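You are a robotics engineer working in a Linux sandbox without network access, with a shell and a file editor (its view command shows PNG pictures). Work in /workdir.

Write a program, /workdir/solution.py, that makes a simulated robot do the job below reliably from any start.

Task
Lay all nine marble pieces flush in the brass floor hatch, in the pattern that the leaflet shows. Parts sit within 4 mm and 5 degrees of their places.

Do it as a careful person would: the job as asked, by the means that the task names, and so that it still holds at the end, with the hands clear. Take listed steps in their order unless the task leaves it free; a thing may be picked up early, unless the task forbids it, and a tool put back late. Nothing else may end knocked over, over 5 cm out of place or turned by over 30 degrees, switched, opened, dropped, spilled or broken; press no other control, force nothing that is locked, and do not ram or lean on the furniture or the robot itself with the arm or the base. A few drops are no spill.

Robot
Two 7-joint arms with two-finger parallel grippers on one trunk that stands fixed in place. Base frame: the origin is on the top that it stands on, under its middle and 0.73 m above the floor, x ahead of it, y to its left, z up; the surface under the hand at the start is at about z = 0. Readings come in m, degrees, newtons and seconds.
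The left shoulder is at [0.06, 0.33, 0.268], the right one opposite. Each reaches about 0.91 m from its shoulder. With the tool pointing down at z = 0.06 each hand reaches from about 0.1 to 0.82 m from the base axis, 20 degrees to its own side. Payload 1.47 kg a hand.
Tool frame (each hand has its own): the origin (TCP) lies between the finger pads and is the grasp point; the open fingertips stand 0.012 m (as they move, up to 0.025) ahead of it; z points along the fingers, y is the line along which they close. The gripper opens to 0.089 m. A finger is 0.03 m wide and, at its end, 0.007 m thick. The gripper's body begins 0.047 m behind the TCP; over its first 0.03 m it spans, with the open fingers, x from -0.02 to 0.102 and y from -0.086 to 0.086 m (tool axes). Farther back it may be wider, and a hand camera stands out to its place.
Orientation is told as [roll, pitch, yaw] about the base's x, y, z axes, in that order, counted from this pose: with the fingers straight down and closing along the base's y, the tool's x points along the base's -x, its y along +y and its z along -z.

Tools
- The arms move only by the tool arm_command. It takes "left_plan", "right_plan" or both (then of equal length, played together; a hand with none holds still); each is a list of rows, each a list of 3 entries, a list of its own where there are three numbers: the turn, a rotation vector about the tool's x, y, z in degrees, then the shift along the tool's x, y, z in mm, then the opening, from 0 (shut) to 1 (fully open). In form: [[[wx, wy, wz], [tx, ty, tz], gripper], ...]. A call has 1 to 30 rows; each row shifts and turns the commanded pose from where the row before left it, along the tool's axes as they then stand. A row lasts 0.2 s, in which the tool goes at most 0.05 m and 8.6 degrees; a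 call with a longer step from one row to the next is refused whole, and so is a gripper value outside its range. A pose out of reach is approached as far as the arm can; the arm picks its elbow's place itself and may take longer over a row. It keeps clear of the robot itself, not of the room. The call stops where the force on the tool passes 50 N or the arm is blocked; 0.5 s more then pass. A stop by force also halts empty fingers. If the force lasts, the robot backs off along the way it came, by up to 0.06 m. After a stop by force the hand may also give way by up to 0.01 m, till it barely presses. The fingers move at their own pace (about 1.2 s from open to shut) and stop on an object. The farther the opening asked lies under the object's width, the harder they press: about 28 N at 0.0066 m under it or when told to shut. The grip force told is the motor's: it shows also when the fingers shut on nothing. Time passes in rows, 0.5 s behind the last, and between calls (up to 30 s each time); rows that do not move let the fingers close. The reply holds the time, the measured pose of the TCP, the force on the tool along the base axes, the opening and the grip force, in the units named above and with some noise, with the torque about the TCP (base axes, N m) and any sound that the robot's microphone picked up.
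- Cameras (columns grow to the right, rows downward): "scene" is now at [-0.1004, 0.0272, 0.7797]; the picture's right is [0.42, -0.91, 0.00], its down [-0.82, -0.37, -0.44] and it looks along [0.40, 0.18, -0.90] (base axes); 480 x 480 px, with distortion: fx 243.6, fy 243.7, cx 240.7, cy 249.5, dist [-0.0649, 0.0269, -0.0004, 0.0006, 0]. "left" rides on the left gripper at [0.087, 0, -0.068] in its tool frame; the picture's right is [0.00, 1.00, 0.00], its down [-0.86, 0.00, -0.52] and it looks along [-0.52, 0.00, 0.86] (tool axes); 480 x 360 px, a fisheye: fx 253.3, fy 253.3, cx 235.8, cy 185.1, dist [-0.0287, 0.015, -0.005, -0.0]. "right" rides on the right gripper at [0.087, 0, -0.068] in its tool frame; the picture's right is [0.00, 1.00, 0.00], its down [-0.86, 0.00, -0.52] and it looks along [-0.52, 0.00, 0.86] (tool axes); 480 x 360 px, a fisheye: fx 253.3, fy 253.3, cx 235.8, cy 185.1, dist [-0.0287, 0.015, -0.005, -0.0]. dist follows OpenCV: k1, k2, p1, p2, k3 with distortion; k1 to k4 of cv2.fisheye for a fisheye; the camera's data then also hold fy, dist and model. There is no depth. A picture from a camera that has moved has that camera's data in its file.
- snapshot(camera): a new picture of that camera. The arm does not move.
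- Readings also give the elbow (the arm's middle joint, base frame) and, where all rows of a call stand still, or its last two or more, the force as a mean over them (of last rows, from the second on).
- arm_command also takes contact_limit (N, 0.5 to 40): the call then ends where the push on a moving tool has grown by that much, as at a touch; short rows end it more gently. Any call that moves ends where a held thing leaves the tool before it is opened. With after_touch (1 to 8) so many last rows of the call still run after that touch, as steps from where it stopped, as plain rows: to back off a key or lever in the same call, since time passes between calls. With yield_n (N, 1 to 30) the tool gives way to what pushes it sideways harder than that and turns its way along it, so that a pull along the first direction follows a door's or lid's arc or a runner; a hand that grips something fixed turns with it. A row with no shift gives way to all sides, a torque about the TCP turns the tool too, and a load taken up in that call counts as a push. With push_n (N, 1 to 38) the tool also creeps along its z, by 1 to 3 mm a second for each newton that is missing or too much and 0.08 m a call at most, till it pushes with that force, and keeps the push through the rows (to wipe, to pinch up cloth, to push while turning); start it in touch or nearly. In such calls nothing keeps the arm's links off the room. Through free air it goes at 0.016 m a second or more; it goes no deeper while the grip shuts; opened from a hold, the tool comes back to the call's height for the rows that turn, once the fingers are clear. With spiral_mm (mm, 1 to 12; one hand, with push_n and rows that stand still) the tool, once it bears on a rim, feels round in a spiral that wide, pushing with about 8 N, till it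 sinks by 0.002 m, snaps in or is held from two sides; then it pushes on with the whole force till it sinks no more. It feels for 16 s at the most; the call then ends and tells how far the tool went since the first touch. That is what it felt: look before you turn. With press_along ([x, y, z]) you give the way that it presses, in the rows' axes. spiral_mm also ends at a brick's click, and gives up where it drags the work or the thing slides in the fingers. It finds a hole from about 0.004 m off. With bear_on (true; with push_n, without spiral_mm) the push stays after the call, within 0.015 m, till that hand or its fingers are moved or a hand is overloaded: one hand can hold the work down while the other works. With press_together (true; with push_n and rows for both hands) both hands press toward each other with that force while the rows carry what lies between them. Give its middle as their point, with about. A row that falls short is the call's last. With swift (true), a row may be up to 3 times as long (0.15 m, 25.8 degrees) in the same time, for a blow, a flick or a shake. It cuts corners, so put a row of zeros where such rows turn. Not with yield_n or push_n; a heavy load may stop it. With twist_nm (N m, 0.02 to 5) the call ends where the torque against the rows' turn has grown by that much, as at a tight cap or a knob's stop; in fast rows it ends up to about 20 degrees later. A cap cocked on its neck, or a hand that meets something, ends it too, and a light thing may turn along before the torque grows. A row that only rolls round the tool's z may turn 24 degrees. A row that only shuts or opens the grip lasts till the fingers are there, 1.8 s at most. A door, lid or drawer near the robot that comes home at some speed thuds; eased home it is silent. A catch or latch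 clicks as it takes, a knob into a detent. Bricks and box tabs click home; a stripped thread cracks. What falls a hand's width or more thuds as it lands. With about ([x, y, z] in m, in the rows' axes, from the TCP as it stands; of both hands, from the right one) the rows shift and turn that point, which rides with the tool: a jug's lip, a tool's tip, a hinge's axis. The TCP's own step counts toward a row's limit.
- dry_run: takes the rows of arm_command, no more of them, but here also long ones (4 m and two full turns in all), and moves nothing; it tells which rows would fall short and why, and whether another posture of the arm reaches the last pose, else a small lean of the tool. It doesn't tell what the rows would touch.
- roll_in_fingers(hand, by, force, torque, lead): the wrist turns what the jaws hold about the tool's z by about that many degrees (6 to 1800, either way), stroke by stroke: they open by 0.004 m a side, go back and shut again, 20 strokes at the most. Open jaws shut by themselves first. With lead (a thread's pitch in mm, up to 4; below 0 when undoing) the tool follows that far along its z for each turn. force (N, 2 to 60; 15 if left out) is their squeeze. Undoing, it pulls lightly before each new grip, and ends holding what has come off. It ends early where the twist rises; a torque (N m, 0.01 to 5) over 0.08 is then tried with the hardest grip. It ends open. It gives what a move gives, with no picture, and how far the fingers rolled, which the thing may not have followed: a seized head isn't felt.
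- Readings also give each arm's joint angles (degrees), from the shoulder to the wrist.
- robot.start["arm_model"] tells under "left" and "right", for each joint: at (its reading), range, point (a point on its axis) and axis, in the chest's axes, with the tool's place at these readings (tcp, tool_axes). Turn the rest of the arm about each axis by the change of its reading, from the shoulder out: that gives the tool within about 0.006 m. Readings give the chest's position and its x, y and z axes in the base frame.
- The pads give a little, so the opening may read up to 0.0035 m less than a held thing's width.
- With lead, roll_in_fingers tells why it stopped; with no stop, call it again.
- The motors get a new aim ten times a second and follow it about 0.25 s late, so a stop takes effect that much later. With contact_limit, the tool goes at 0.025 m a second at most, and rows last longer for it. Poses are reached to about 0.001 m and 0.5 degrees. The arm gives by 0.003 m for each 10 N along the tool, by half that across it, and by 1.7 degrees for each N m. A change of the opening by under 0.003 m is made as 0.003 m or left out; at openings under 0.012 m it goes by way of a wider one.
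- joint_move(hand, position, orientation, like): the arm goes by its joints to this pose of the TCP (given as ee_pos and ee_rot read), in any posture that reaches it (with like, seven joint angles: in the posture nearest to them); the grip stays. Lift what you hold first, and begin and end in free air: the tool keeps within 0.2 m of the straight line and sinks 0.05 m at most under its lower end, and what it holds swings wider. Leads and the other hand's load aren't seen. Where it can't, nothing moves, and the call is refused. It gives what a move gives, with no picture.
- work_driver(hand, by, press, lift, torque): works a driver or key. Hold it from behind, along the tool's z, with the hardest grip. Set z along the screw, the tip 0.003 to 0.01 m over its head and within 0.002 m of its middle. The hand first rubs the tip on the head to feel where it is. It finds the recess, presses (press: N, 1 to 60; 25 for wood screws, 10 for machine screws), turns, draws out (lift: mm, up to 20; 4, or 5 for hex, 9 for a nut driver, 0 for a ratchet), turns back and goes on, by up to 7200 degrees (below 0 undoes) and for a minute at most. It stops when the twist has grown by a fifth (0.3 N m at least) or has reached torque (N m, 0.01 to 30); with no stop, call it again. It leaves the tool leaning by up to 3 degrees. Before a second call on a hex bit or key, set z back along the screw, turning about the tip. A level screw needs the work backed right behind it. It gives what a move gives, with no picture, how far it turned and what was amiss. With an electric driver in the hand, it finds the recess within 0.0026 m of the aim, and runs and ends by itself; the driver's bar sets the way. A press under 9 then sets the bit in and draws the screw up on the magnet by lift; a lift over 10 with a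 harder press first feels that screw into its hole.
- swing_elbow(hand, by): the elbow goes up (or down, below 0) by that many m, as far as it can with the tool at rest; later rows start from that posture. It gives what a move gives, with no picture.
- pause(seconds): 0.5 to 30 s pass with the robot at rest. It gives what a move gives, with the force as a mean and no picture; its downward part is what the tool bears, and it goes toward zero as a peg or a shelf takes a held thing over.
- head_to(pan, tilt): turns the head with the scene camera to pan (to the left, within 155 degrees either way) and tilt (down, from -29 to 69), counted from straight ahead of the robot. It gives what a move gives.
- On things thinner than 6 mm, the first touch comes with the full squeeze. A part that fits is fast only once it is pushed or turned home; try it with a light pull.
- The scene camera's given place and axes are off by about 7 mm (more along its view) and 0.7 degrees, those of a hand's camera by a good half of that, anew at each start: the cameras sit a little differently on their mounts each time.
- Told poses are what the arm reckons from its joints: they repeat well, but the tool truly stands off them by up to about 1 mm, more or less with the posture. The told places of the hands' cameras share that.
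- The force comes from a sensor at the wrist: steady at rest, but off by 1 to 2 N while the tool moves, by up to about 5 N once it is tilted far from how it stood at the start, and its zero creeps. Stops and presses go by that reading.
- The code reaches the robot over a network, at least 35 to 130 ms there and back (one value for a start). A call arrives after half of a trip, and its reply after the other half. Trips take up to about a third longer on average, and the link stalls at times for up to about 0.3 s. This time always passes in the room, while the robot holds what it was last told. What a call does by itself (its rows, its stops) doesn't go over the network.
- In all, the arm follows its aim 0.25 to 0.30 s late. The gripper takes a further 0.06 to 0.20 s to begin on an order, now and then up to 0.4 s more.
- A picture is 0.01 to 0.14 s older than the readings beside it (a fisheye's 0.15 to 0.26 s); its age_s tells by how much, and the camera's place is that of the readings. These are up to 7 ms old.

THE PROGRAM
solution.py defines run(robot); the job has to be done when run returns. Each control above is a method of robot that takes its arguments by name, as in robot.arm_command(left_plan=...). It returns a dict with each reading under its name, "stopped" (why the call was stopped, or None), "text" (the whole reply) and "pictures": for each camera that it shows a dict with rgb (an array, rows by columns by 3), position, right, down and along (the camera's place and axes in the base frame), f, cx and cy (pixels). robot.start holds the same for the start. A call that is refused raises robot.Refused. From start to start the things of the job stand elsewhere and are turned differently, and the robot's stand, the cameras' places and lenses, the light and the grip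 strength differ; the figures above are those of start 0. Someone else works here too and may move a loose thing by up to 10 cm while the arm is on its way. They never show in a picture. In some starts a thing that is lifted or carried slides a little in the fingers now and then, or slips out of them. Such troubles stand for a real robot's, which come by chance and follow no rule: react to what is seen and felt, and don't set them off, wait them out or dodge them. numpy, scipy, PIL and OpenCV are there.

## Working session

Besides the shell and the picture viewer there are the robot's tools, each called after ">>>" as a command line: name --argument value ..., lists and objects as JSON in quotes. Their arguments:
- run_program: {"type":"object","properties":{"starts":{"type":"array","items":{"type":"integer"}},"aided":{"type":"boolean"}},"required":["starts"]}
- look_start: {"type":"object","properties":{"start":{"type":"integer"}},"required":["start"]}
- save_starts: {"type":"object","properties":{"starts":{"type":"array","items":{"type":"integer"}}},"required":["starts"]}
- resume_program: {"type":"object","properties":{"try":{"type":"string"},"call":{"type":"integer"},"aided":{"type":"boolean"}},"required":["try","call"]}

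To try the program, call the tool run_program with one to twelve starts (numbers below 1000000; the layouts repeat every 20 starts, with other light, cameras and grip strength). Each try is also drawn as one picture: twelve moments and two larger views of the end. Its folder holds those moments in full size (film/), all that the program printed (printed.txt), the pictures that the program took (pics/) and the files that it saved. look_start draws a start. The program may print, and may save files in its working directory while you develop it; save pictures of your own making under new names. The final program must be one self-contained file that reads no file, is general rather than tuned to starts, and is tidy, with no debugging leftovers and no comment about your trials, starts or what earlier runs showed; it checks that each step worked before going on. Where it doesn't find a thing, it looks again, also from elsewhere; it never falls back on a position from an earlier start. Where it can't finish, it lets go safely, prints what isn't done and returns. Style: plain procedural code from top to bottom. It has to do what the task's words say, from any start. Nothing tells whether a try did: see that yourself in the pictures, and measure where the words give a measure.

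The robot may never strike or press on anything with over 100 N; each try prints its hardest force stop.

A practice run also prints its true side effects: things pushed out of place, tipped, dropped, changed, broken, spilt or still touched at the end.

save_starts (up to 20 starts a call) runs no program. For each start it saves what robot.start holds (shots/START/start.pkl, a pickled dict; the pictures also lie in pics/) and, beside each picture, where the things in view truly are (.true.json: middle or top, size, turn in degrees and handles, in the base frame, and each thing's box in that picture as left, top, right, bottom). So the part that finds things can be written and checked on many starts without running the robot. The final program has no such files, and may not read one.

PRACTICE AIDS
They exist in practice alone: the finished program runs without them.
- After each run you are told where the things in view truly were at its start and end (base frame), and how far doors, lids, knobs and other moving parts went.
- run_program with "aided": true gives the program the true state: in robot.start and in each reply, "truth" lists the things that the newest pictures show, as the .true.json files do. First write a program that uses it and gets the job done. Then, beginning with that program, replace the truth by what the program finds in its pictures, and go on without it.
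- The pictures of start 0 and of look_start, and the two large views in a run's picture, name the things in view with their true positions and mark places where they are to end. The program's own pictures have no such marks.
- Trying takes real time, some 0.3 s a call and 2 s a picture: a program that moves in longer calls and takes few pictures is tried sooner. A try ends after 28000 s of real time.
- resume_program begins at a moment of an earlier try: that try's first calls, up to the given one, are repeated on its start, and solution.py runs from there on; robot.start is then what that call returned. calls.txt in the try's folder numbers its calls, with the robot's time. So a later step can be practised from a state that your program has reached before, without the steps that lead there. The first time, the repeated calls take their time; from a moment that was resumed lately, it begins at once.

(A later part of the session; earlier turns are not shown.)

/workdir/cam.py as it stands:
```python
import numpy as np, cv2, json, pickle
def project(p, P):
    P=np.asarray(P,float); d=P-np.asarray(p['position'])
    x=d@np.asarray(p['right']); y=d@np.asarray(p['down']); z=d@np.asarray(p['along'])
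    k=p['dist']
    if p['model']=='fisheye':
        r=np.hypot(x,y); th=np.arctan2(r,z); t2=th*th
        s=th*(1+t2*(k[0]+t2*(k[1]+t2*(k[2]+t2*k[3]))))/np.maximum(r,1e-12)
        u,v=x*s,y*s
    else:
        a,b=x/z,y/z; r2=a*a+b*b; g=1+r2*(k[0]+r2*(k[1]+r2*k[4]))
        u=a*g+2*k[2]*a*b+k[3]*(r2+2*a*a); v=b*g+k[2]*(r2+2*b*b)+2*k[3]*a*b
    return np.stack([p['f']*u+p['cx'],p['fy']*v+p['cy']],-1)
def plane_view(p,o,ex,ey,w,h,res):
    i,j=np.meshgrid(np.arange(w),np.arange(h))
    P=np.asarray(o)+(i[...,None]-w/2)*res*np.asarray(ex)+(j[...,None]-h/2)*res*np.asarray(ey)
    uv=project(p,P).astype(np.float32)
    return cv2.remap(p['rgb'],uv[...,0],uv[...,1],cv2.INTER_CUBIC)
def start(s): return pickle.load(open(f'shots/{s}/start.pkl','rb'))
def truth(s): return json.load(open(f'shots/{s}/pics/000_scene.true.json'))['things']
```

View /workdir/v/leaf.png

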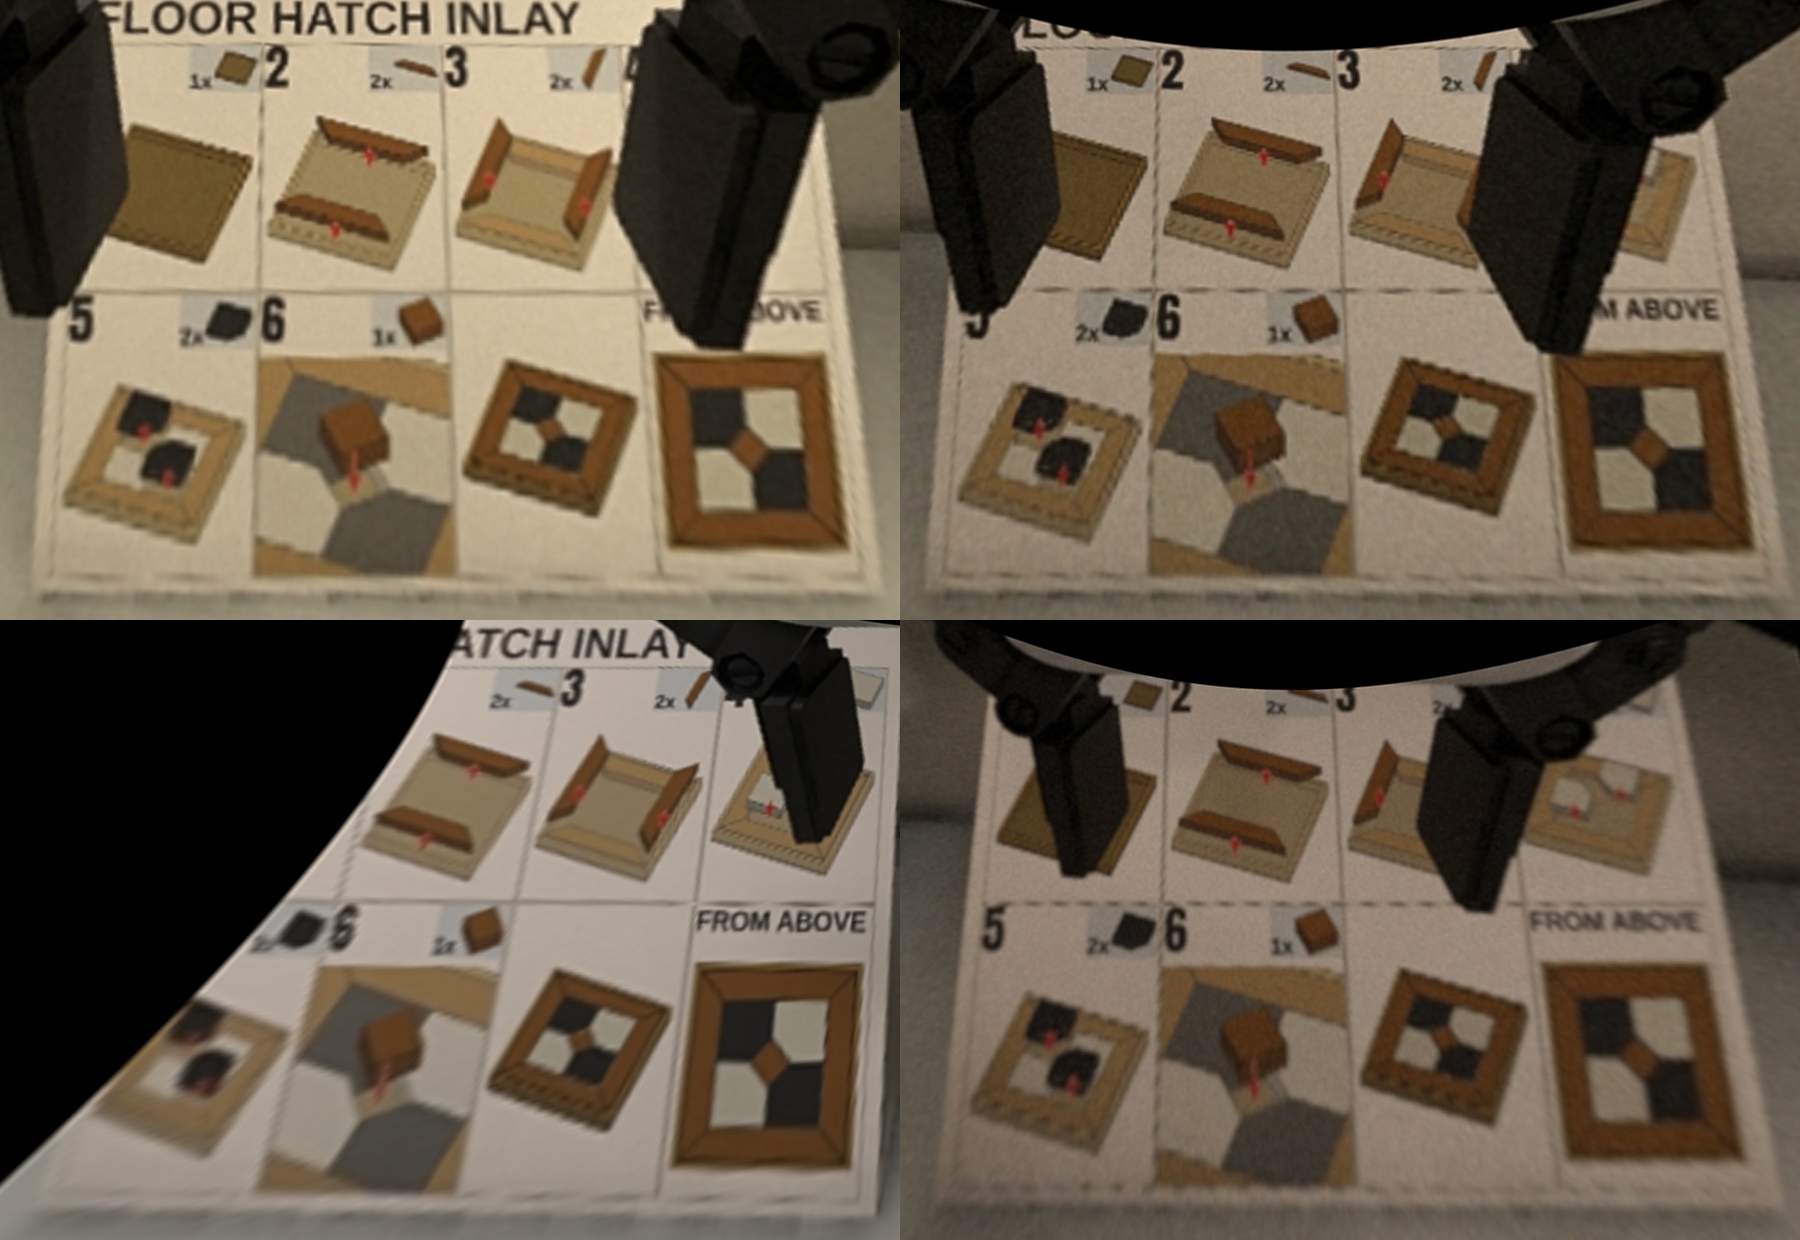

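View /workdir/v/leaf2.png

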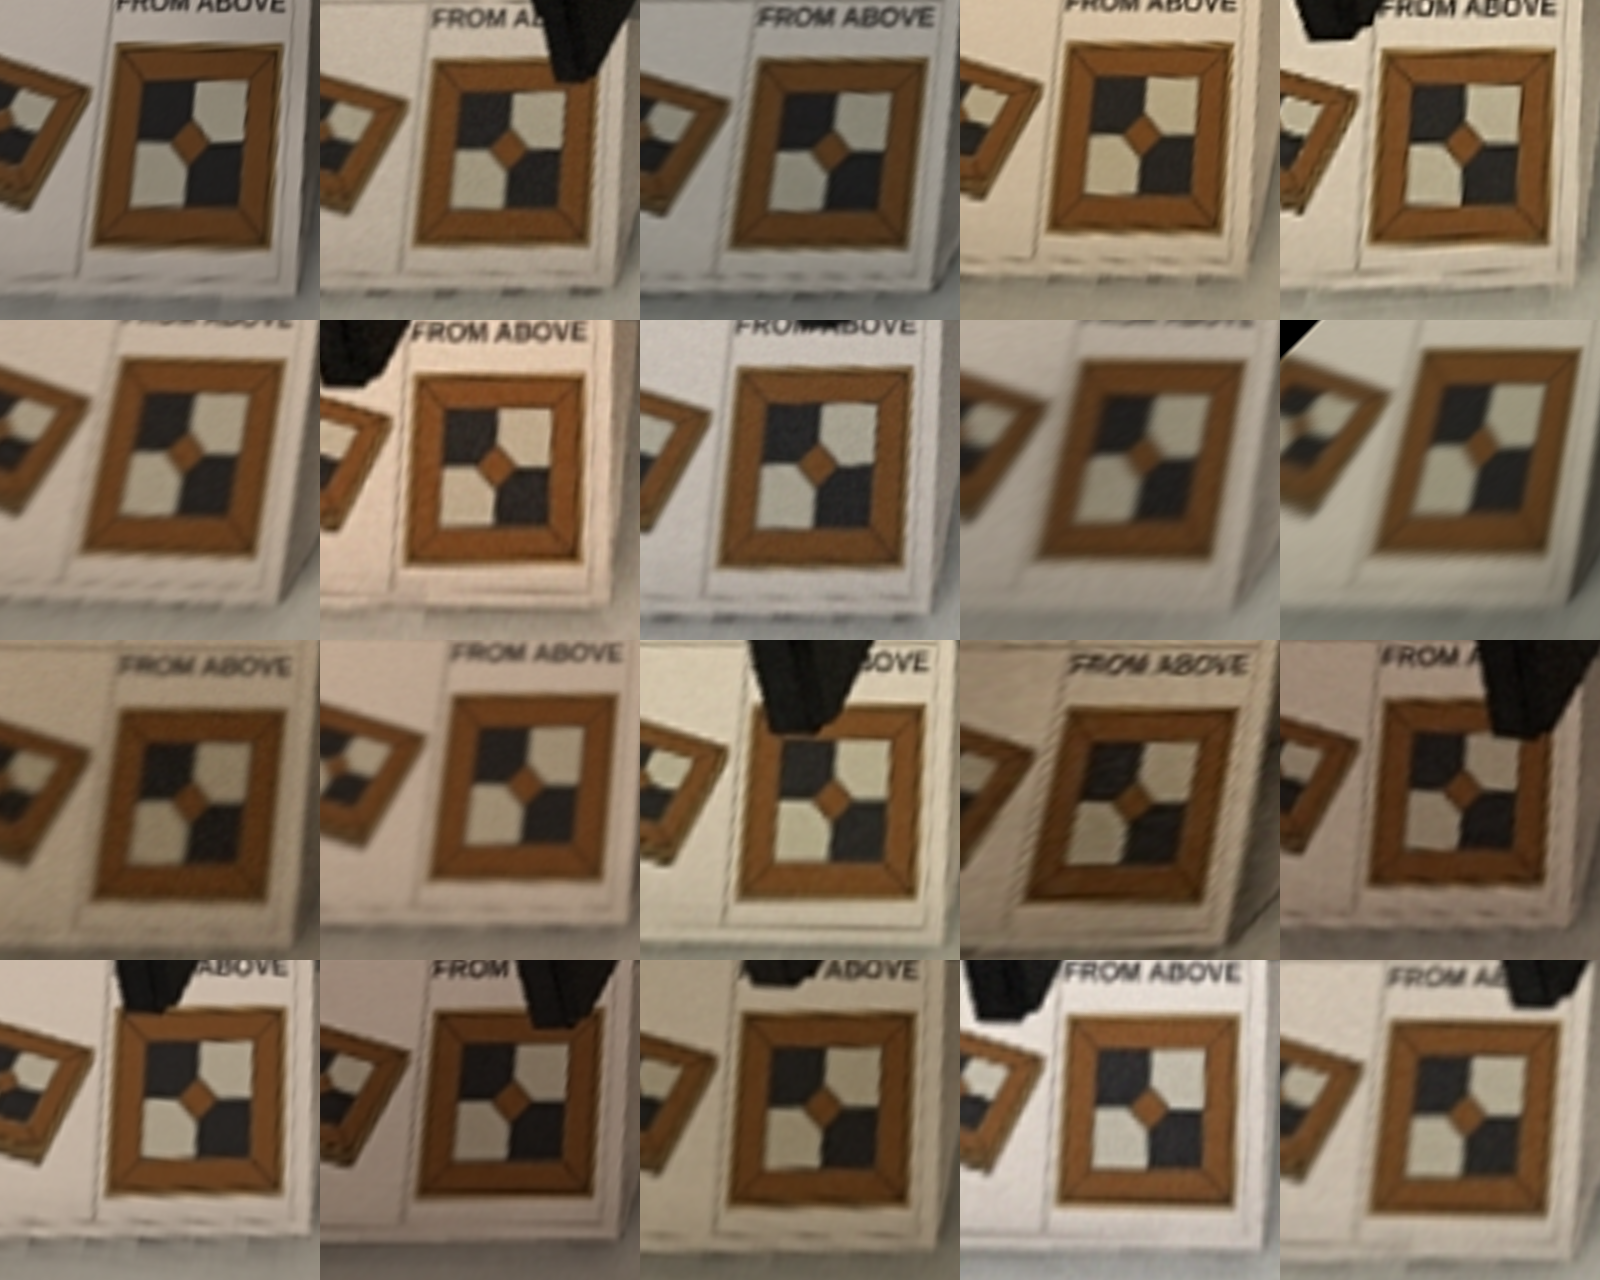

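View /workdir/runs/002_start1/pics/000_left.png

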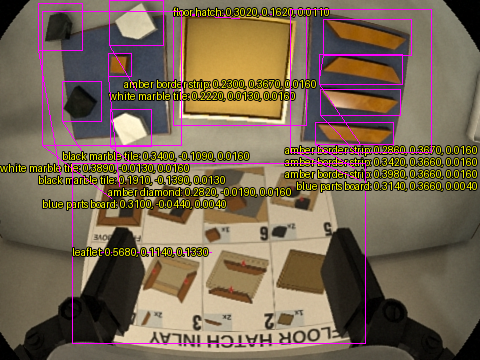

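```bash
cd /workdir; cat > probe_base.py <<'E'
import numpy as np, time, pickle
from scipy.spatial.transform import Rotation as Ro
R0=np.diag([-1.,1,-1])
def rot(rpy): return Ro.from_euler('xyz',rpy,degrees=True).as_matrix()@R0
def pose(r,h): return np.array(r[h+'_ee_pos']), rot(r[h+'_ee_rot'])
def rows(p,R,p1,R1,g,step=0.045,turn=8.0):
    w=Ro.from_matrix(R.T@R1).as_rotvec()
    n=max(1,int(np.ceil(max(np.linalg.norm(p1-p)/step,np.degrees(np.linalg.norm(w))/turn))))
    out=[];Rk=R
    for i in range(n):
        out.append([np.degrees(w/n).tolist(),(Rk.T@(p1-p)/n*1000).tolist(),g]); Rk=Rk@Ro.from_rotvec(w/n).as_matrix()
    return out
S={}
def go(robot,h,p1,rpy,g,step=0.045,**kw):
    p,R=pose(S['r'],h); t=time.time()
    r=robot.arm_command(**{h+'_plan':rows(p,R,np.array(p1,float),rot(rpy),g,step)},**kw); S['r']=r
    print('go',h,np.round(p1,4),rpy,'->',r[h+'_ee_pos'],r[h+'_ee_rot'],'w',r[h+'_gripper_width'],'F',r[h+'_wrist_force'],r['stopped'],list(r['pictures']),round(time.time()-t,2),r['time_s'],r[h+'_joint angles'])
    return r
E
cat probe_base.py > solution.py; cat >> solution.py <<'E'
def run(robot):
    S['r']=robot.start
    print(robot.start['truth'])
    print([a for a in dir(robot) if not a.startswith('_')])
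    T=robot.start['truth']; T=T['things'] if isinstance(T,dict) else T
    H=[t for t in T if t['name']=='floor hatch'][0]['centre']
    log=[]
    for yaw,z in [(0,0.2),(0,0.1),(-45,0.1),(-90,0.1),(-90,0.06),(0,0.06),(45,0.1),(90,0.1)]:
        r=go(robot,'left',[H[0],H[1],z],[0,0,yaw],1.0)
        t=time.time(); s=robot.snapshot(camera='left'); print('snap',time.time()-t, list(s['pictures']))
        log.append((r,s))
    print(r['text']); print(s['text']); print(r.keys())
    p,R=pose(r,'left')
    d=robot.dry_run(left_plan=rows(p,R,np.array([0.181,0.33,0.04]),rot([0,0,90]),0.5))
    print(d)
    pickle.dump(log,open('log.pkl','wb'))
E
```

```text
(no output)
```

>>> run_program --starts '[8]' --aided true

```text
start 8: the program ran to its end; ended at 15 s after 17 calls; force stops 0; side effects: none; picture: runs/003_start8/film.png
truly, at the start (base frame, m): floor hatch middle [0.269, 0.119, 0.011], turned 176.0 degrees; amber border strip middle [0.181, 0.33, 0.016], turned -90.0 degrees; white marble tile middle [0.209, -0.023, 0.016], turned 125.0 degrees; amber border strip middle [0.237, 0.33, 0.016], turned 90.0 degrees; black marble tile middle [0.348, -0.146, 0.016], turned -142.0 degrees; amber border strip middle [0.293, 0.33, 0.016], turned -90.0 degrees; white marble tile middle [0.361, -0.019, 0.015], turned -113.0 degrees; amber border strip middle [0.349, 0.33, 0.016], turned -90.0 degrees; black marble tile middle [0.166, -0.152, 0.016], turned -63.0 degrees; amber diamond middle [0.255, -0.105, 0.016], turned -90.0 degrees; leaflet middle [0.522, 0.165, 0.133], turned -90.0 degrees; blue parts board middle [0.265, 0.33, 0.004], turned -90.0 degrees; blue parts board middle [0.255, -0.105, 0.004], turned -90.0 degrees
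truly, at the end (base frame, m): floor hatch middle [0.269, 0.119, 0.011], turned 176.0 degrees; amber border strip middle [0.181, 0.33, 0.016], turned -90.0 degrees; white marble tile middle [0.209, -0.023, 0.016], turned 125.0 degrees; amber border strip middle [0.237, 0.33, 0.016], turned 90.0 degrees; black marble tile middle [0.348, -0.146, 0.016], turned -142.0 degrees; amber border strip middle [0.293, 0.33, 0.016], turned -90.0 degrees; white marble tile middle [0.361, -0.019, 0.015], turned -113.0 degrees; amber border strip middle [0.349, 0.33, 0.016], turned -90.0 degrees; black marble tile middle [0.166, -0.152, 0.016], turned -63.0 degrees; amber diamond middle [0.255, -0.105, 0.016], turned -90.0 degrees; blue parts board middle [0.265, 0.33, 0.004], turned -90.0 degrees; blue parts board middle [0.255, -0.105, 0.004], turned -90.0 degrees; leaflet middle [0.522, 0.165, 0.133], turned -90.0 degrees
grip_force', 'right_joint angles', 'right_elbow', "left joints allow a turn about the tool's z of", 'chest position', 'chest axes', 'head pan, tilt', 'truth', 'pictures'])
{'stopped': None, 'text': 'left hand would fall short: row 5, 6 (row 5: joint 2, 4 at its end (1 is at the shoulder); short by 0.038 m and 0.0 degrees; no clear posture reaches the last pose from here)', 'left hand would fall short': 'row 5, 6 (row 5: joint 2, 4 at its end (1 is at the shoulder); short by 0.038 m and 0.0 degrees; no clear posture reaches the last pose from here)', 'truth': [{'name': 'floor hatch', 'centre': [0.269, 0.119, 0.011], 'size': [0.162, 0.162, 0.022], 'yaw': 176.0, 'tilt': 0, 'foot_top_z': [0.0, 0.022]}, {'name': 'amber border strip', 'centre': [0.181, 0.33, 0.016], 'size': [0.149, 0.024, 0.016], 'yaw': -90.0, 'tilt': 0, 'foot_top_z': [0.008, 0.024]}, {'name': 'white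 marble tile', 'centre': [0.209, -0.023, 0.016], 'size': [0.049, 0.049, 0.016], 'yaw': 125.0, 'tilt': 0, 'foot_top_z': [0.008, 0.024]}, {'name': 'amber border strip', 'centre': [0.237, 0.33, 0.016], 'size': [0.149, 0.024, 0.016], 'yaw': 90.0, 'tilt': 0, 'foot_top_z': [0.008, 0.024]}, {'name': 'black marble tile', 'centre': [0.348, -0.146, 0.016], 'size': [0.049, 0.049, 0.016], 'yaw': -142.0, 'tilt': 0, 'foot_top_z': [0.008, 0.024]}, {'name': 'amber border strip', 'centre': [0.293, 0.33, 0.016], 'size': [0.149, 0.024, 0.016], 'yaw': -90.0, 'tilt': 0, 'foot_top_z': [0.008, 0.024]}, {'name': 'white marble tile', 'centre': [0.361, -0.019, 0.015], 'size': [0.049, 0.049, 0.016], 'yaw': -113.0, 'tilt': 13, 'foot_top_z': [0.0, 0.03]}, {'name': 'amber border strip', 'centre': [0.349, 0.33, 0.016], 'size': [0.149, 0.024, 0.016], 'yaw': -90.0, 'tilt': 0, 'foot_top_z': [0.008, 0.024]}, {'name': 'black marble tile', 'centre': [0.166, -0.152, 0.016], 'size': [0.049, 0.049, 0.016], 'yaw': -63.0, 'tilt': 0, 'foot_top_z': [0.008, 0.024]}, {'name': 'amber diamond', 'centre': [0.255, -0.105, 0.016], 'size': [0.026, 0.026, 0.016], 'yaw': -90.0, 'tilt': 0, 'foot_top_z': [0.008, 0.024]}, {'name': 'blue parts board', 'centre': [0.265, 0.33, 0.004], 'size': [0.19, 0.22, 0.008], 'yaw': -90.0, 'tilt': 0, 'foot_top_z': [0.0, 0.008]}, {'name': 'blue parts board', 'centre': [0.255, -0.105, 0.004], 'size': [0.2, 0.2, 0.008], 'yaw': -90.0, 'tilt': 0, 'foot_top_z': [0.0, 0.008]}, {'name': 'leaflet', 'centre': [0.522, 0.165, 0.133], 'size': [0.42, 0.193, 0.265], 'yaw': -90.0, 'tilt': 0, 'foot_top_z': [0.0, 0.265]}], 'pictures': {}}
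```

```bash
cd /workdir; ls -R runs/003_start8; cut -c1-420 runs/003_start8/printed.txt; cat runs/003_start8/calls.txt | cut -c1-200
```

```text
runs/003_start8:
calls.txt
film
film.png
log.pkl
pics
printed.txt
solution.py

runs/003_start8/film:
00_0s.png
01_0s.png
02_5s.png
03_5s.png
04_5s.png
05_5s.png
06_11s.png
07_11s.png
08_11s.png
09_11s.png
10_15s.png
11_15s.png

runs/003_start8/pics:
000_left.json
000_left.png
000_right.json
000_right.png
000_scene.json
000_scene.png
002_left.json
002_left.png
004_left.json
004_left.png
006_left.json
006_left.png
009_left.json
009_left.png
011_left.json
011_left.png
014_left.json
014_left.png
016_left.json
016_left.png
018_left.json
018_left.png
[{'name': 'floor hatch', 'centre': [0.269, 0.119, 0.011], 'size': [0.162, 0.162, 0.022], 'yaw': 176.0, 'tilt': 0, 'foot_top_z': [0.0, 0.022]}, {'name': 'amber border strip', 'centre': [0.181, 0.33, 0.016], 'size': [0.149, 0.024, 0.016], 'yaw': -90.0, 'tilt': 0, 'foot_top_z': [0.008, 0.024]}, {'name': 'white marble tile', 'centre': [0.209, -0.023, 0.016], 'size': [0.049, 0.049, 0.016], 'yaw': 125.0, 'tilt': 0, 'foot_t
['Refused', 'start']
go left [0.269 0.119 0.2  ] [0, 0, 0] -> [0.268, 0.119, 0.1991] [0.0, -0.2, 0.1] w 0.0889 F [-0.1, -0.2, 0.1] None [] 1.3 1.6 [45.8, -33.6, -0.3, 152.1, -0.3, 61.4, -134.2]
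snap 0.8745522499084473 ['left']
go left [0.269 0.119 0.1  ] [0, 0, 0] -> [0.2694, 0.119, 0.1004] [0.2, 0.3, -0.3] w 0.0889 F [-0.2, 0.0, 0.2] None [] 1.1 3.1 [46.2, -21.2, -1.0, 161.1, -0.5, 40.4, -134.8]
snap 0.588498592376709 ['left']
go left [0.269 0.119 0.1  ] [0, 0, -45] -> [0.2689, 0.1189, 0.1001] [-0.1, 0.1, -44.8] w 0.0889 F [-0.2, -0.1, -0.1] None [] 1.48 5.0 [53.7, -21.6, -9.2, 161.4, -5.1, 40.1, -175.7]
snap 0.6193594932556152 ['left']
go left [0.269 0.119 0.1  ] [0, 0, -90] -> [0.2691, 0.1191, 0.1001] [-0.1, -0.3, -90.3] w 0.0889 F [0.1, 0.1, 0.0] None [] 1.65 6.9 [118.4, -69.4, -72.7, 155.5, -65.8, 77.8, -175.8]
snap 0.790168285369873 ['left']
go left [0.269 0.119 0.06 ] [0, 0, -90] -> [0.2686, 0.1193, 0.0604] [0.3, 0.3, -89.7] w 0.0889 F [-0.3, -0.2, -0.4] None [] 0.71 7.8 [120.7, -67.6, -81.3, 156.8, -73.3, 73.2, -173.0]
snap 0.6781728267669678 ['left']
go left [0.269 0.119 0.06 ] [0, 0, 0] -> [0.2691, 0.1193, 0.0599] [-0.1, -0.1, 0.2] w 0.0889 F [-0.1, 0.0, 0.0] None [] 2.61 10.9 [117.9, -55.7, -80.3, 157.6, -67.3, 62.0, -87.0]
snap 1.1240417957305908 ['left']
go left [0.269 0.119 0.1  ] [0, 0, 45] -> [0.2693, 0.1189, 0.1007] [0.2, 0.1, 44.9] w 0.0889 F [0.0, -0.2, -0.1] None [] 1.49 12.9 [111.3, -51.6, -68.6, 156.7, -54.9, 62.9, -48.3]
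snap 0.6596972942352295 ['left']
go left [0.269 0.119 0.1  ] [0, 0, 90] -> [0.2686, 0.1187, 0.1001] [-0.1, 0.4, 90.0] w 0.0889 F [-0.1, 0.1, 0.1] None [] 1.52 14.8 [105.1, -43.3, -63.8, 158.4, -48.3, 55.2, -8.5]
snap 0.728330135345459 ['left']
time_s: 14.8
left_ee_pos: [0.2686, 0.1187, 0.1001]
left_ee_rot: [-0.1, 0.4, 90.0]
left_wrist_force: [-0.1, 0.1, 0.1]
left_wrist_torque: [-0.01, -0.01, 0.0]
left_gripper_width: 0.0889
left_grip_force: 0.0
left_joint angles: [105.1, -43.3, -63.8, 158.4, -48.3, 55.2, -8.5]
left_elbow: [0.1531, 0.4951, 0.4969]
right_ee_pos: [0.42, -0.262, 0.2855]
right_ee_rot: [0.0, 0.0, 0.0]
right_wrist_force: [0.3, 0.1, -0.1]
right_wrist_torque: [-0.02, 0.05, 0.0]
right_gripper_width: 0.0889
right_grip_force: 0.0
right_joint angles: [86.6, -47.9, -54.5, 126.1, -37.2, 87.3, -134.6]
right_elbow: [0.0909, -0.5289, 0.487]
left joints allow a turn about the tool's z of: [180.0, -270.0]
chest position: [-0.0001, 0.0, 0.2678]
chest axes: [[1.0, 0.0, 0.0], [0.0, 1.0, 0.0], [0.0, 0.0, 1.0]]
head pan, tilt: [12.0, 58.2]
taken
dict_keys(['stopped', 'text', 'time_s', 'left_ee_pos', 'left_ee_rot', 'left_wrist_force', 'left_wrist_torque', 'left_gripper_width', 'left_grip_force', 'left_joint angles', 'left_elbow', 'right_ee_pos', 'right_ee_rot', 'right_wrist_force', 'right_wrist_torque', 'right_gripper_width', 'right_grip_force', 'right_joint angles', 'right_elbow', "left joints allow a turn about the tool's z of", 'chest position', 'chest axe
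{'stopped': None, 'text': 'left hand would fall short: row 5, 6 (row 5: joint 2, 4 at its end (1 is at the shoulder); short by 0.038 m and 0.0 degrees; no clear posture reaches the last pose from here)', 'left hand would fall short': 'row 5, 6 (row 5: joint 2, 4 at its end (1 is at the shoulder); short by 0.038 m and 0.0 degrees; no clear posture reaches the last pose from here)', 'truth': [{'name': 'floor hatch', 'c
1 1.6 s arm_command
2 1.7 s snapshot
3 3.1 s arm_command
4 3.2 s snapshot
5 5.0 s arm_command
6 5.1 s snapshot
7 6.9 s arm_command
8 7.0 s snapshot
9 7.8 s arm_command
10 7.9 s snapshot
11 10.9 s arm_command
12 11.0 s snapshot
13 12.9 s arm_command
14 12.9 s snapshot
15 14.8 s arm_command
16 14.8 s snapshot
17 14.9 s dry_run
```

View /workdir/runs/003_start8/film.png

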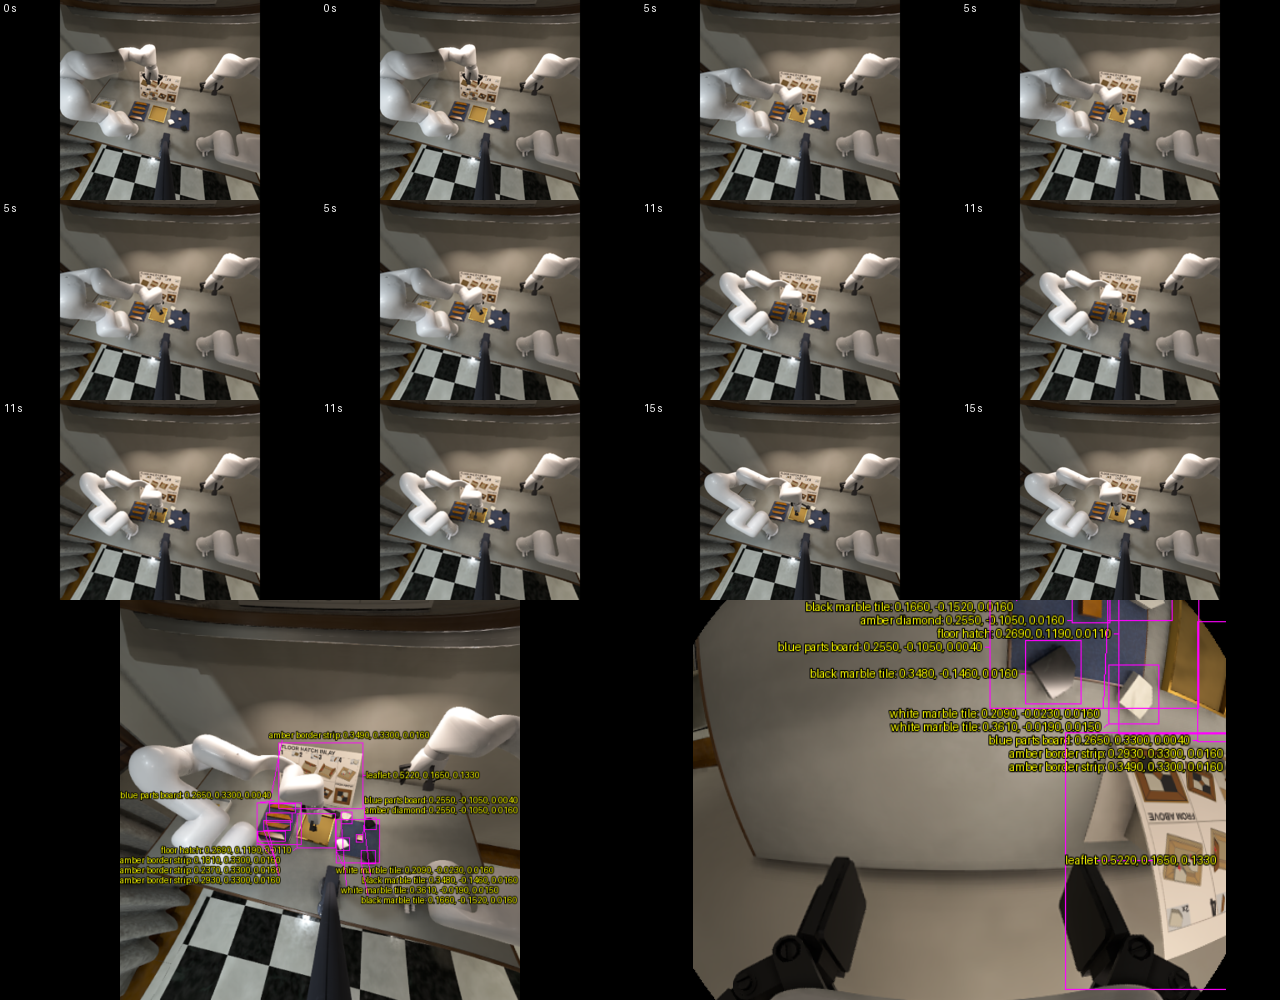

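```bash
cd /workdir; python3 -c "
import pickle,numpy as np,cv2
from PIL import Image
L=pickle.load(open('runs/003_start8/log.pkl','rb'))
ims=[cv2.resize(s['pictures']['left']['rgb'],(640,480),interpolation=cv2.INTER_CUBIC) for r,s in L]
Image.fromarray(np.vstack([np.hstack(ims[:3]),np.hstack(ims[3:6])])).save('v/a.png')
for r,s in L: print(r['left_ee_pos'],s['left_ee_pos'],r['left_ee_rot'],s['left_ee_rot'],s['pictures']['left']['position'],s['pictures']['left']['age_s'])
"
```

```text
Traceback (most recent call last):
  File "<string>", line 7, in <module>
    for r,s in L: print(r['left_ee_pos'],s['left_ee_pos'],r['left_ee_rot'],s['left_ee_rot'],s['pictures']['left']['position'],s['pictures']['left']['age_s'])
                                         ~^^^^^^^^^^^^^^^
KeyError: 'left_ee_pos'
```

View /workdir/v/a.png

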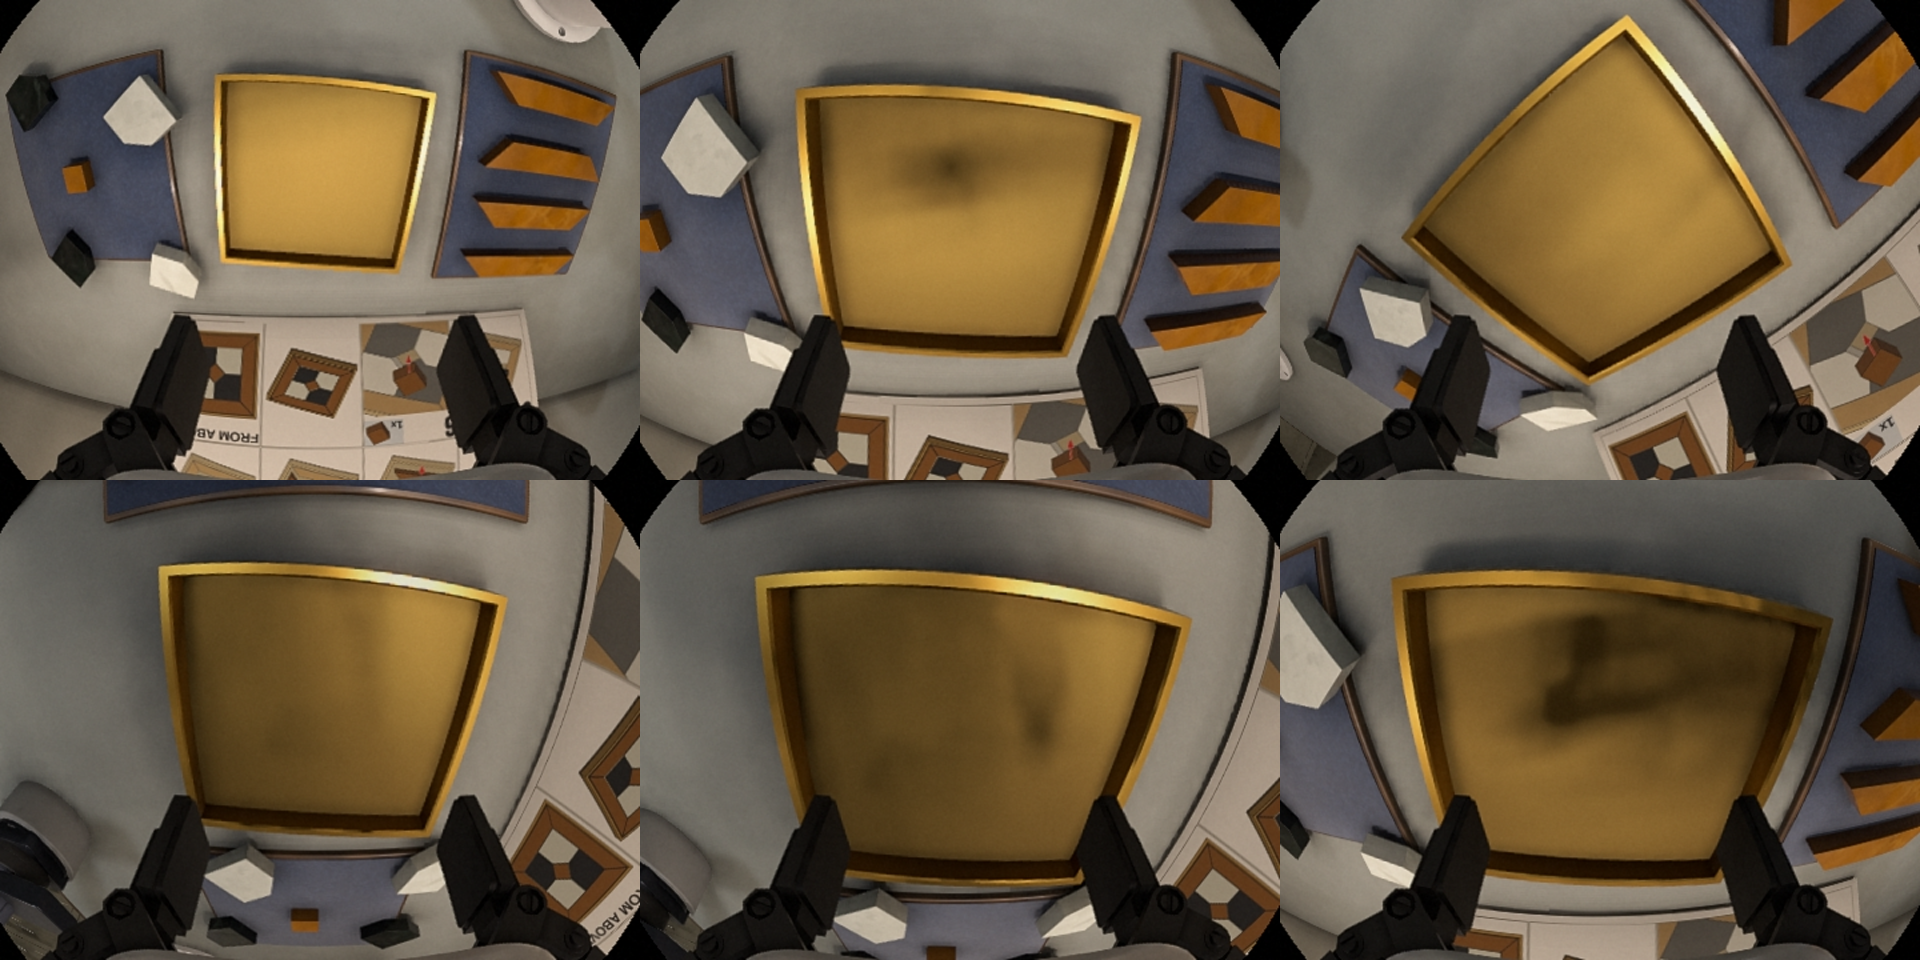

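```bash
cd /workdir; python3 -c "
from cam import *
from PIL import Image
ims=[]
for s in range(20):
    st=start(s)
    ims.append(plane_view(st['pictures']['scene'],[0.33,0.15,0.02],[0,-1,0],[-1,0,0],480,300,0.0024))
Image.fromarray(np.vstack([np.hstack(ims[r*4:r*4+4]) for r in range(5)])).save('v/a.png')
"
```

```text
(no output)
```

View /workdir/v/a.png

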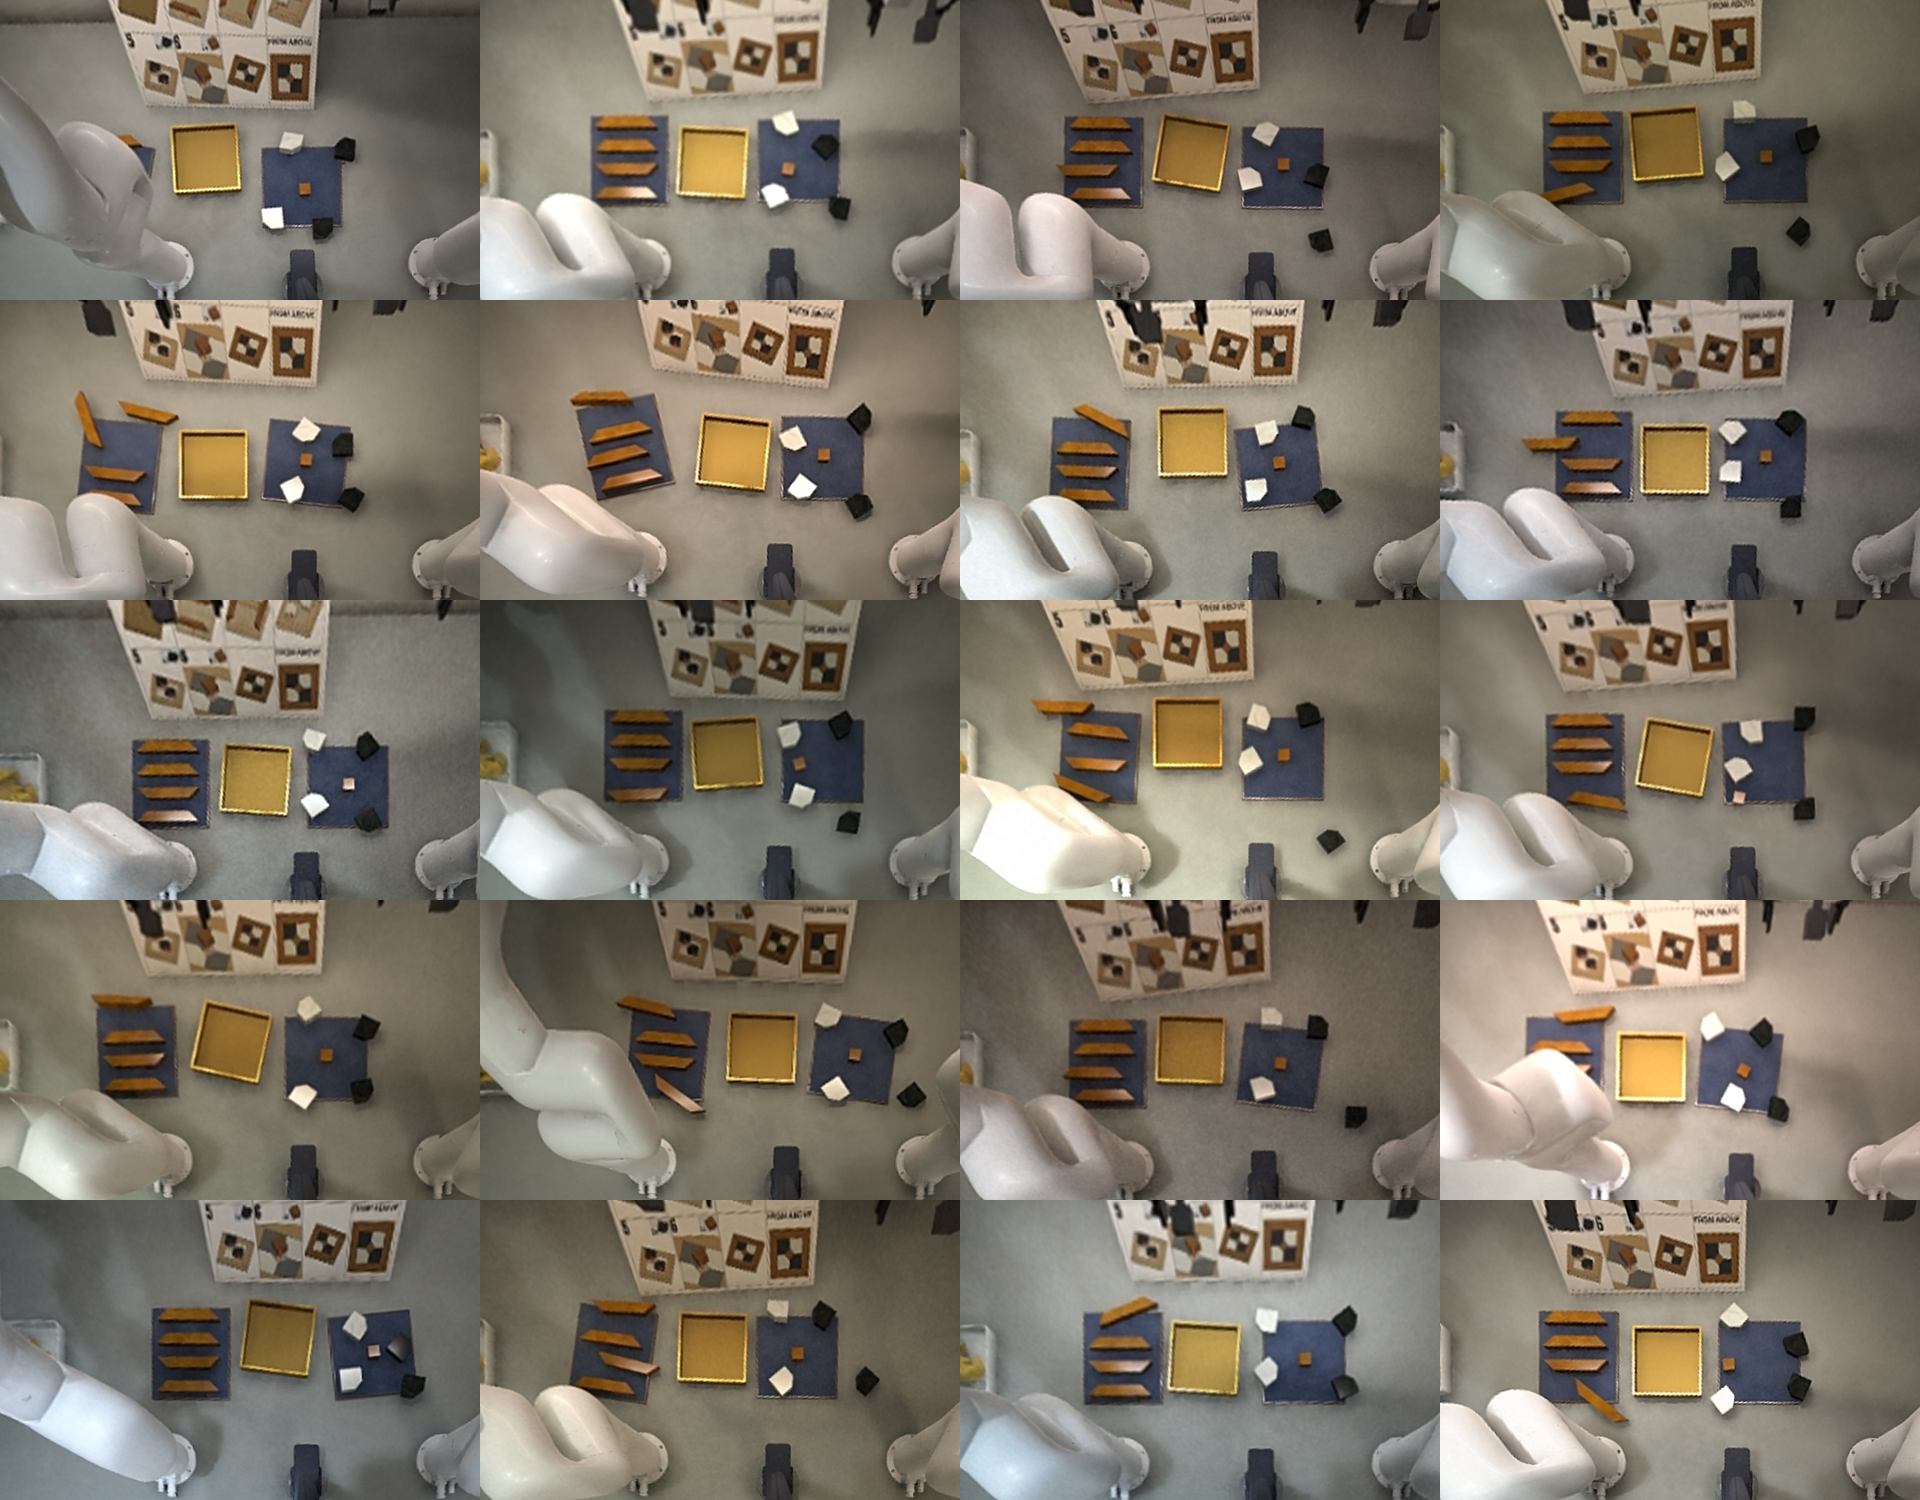

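```bash
cd /workdir; cat probe_base.py > solution.py; cat >> solution.py <<'E'
def cmd(robot,h,plan,**kw):
    r=robot.arm_command(**{h+'_plan':plan},**kw); S['r']=r
    print('  cmd',plan[0],len(plan),kw,'->',r[h+'_ee_pos'],r[h+'_ee_rot'],'w',r[h+'_gripper_width'],'F',r[h+'_wrist_force'],r[h+'_grip_force'],r['stopped'],r['time_s'])
    return r
def run(robot):
    S['r']=robot.start
    T=robot.start['truth']
    H=[t for t in T if t['name']=='floor hatch'][0]['centre']
    log=[]
    h='left'
    go(robot,h,[H[0],H[1],0.08],[0,0,0],1.0)
    Z=[0,0,0]
    for i in range(3): cmd(robot,h,[[Z,Z,1.0]])
    for i in range(3): cmd(robot,h,[[Z,[0.3,0,0],1.0]])
    for i in range(3): cmd(robot,h,[[Z,[0,-0.3,0],1.0]])
    for i in range(2): cmd(robot,h,[[[0,0,0.3],Z,1.0]])
    for g in [1.0,0.8,0.65,0.55,0.42,0.28,0.14,0.0]:
        go(robot,h,[H[0],H[1],0.04],[0,0,0],g)
        cmd(robot,h,[[Z,Z,g]]*3)
        s=robot.snapshot(camera=h); log.append((S['r'],s))
        r=cmd(robot,h,[[Z,[0,0,2],g]]*15,contact_limit=3)
        cmd(robot,h,[[Z,Z,g]]*2)
    print(r['text'])
    go(robot,h,[H[0],H[1]+0.055,0.036],[0,0,0],0)
    r=cmd(robot,h,[[Z,[0,1,0],0]]*25,contact_limit=10)
    cmd(robot,h,[[Z,Z,0]]*2)
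    go(robot,h,[H[0],H[1],0.036],[0,0,0],0)
    go(robot,h,[0.3,0.33,0.15],[0,0,90],0.45)
    def dry(h,p1,rpy):
        p,R=pose(S['r'],h)
        d=robot.dry_run(**{h+'_plan':rows(p,R,np.array(p1),rot(rpy),0.45,0.1,30)})
        print('dry',h,p1,rpy,d['text'])
    for x in [0.24,0.22,0.21,0.2,0.18]: dry('left',[x,0.33,0.04],[0,0,90])
    go(robot,h,[0.2,0.6,0.25],[0,0,90],0.45)
    go(robot,'right',[0.3,0.1,0.15],[0,0,-90],0.45)
    for x in [0.24,0.22,0.2,0.18,0.16]: dry('right',[x,0.33,0.04],[0,0,-90])
    for y in [0.36,0.39,0.42,0.45]: dry('right',[0.2,y,0.04],[0,0,-90])
    go(robot,'right',[0.3,0.1,0.15],[0,0,-180],0.45)
    go(robot,'right',[0.3,0.1,0.15],[0,0,-270],0.45)
    for x in [0.24,0.22,0.2,0.18,0.16]: dry('right',[x,0.33,0.04],[0,0,90])
    for y in [0.36,0.39,0.42,0.45]: dry('right',[0.2,y,0.04],[0,0,90])
    go(robot,'right',[0.3,-0.1,0.15],[0,0,-180],0.45)
    for yaw in [-90,-180,-270]:
      for xy in [(0.108,-0.171),(0.125,-0.147),(0.148,-0.054),(0.1,-0.05)]: dry('right',[*xy,0.03],[0,0,yaw])
    pickle.dump(log,open('log.pkl','wb'))
E
```

```text
(no output)
```

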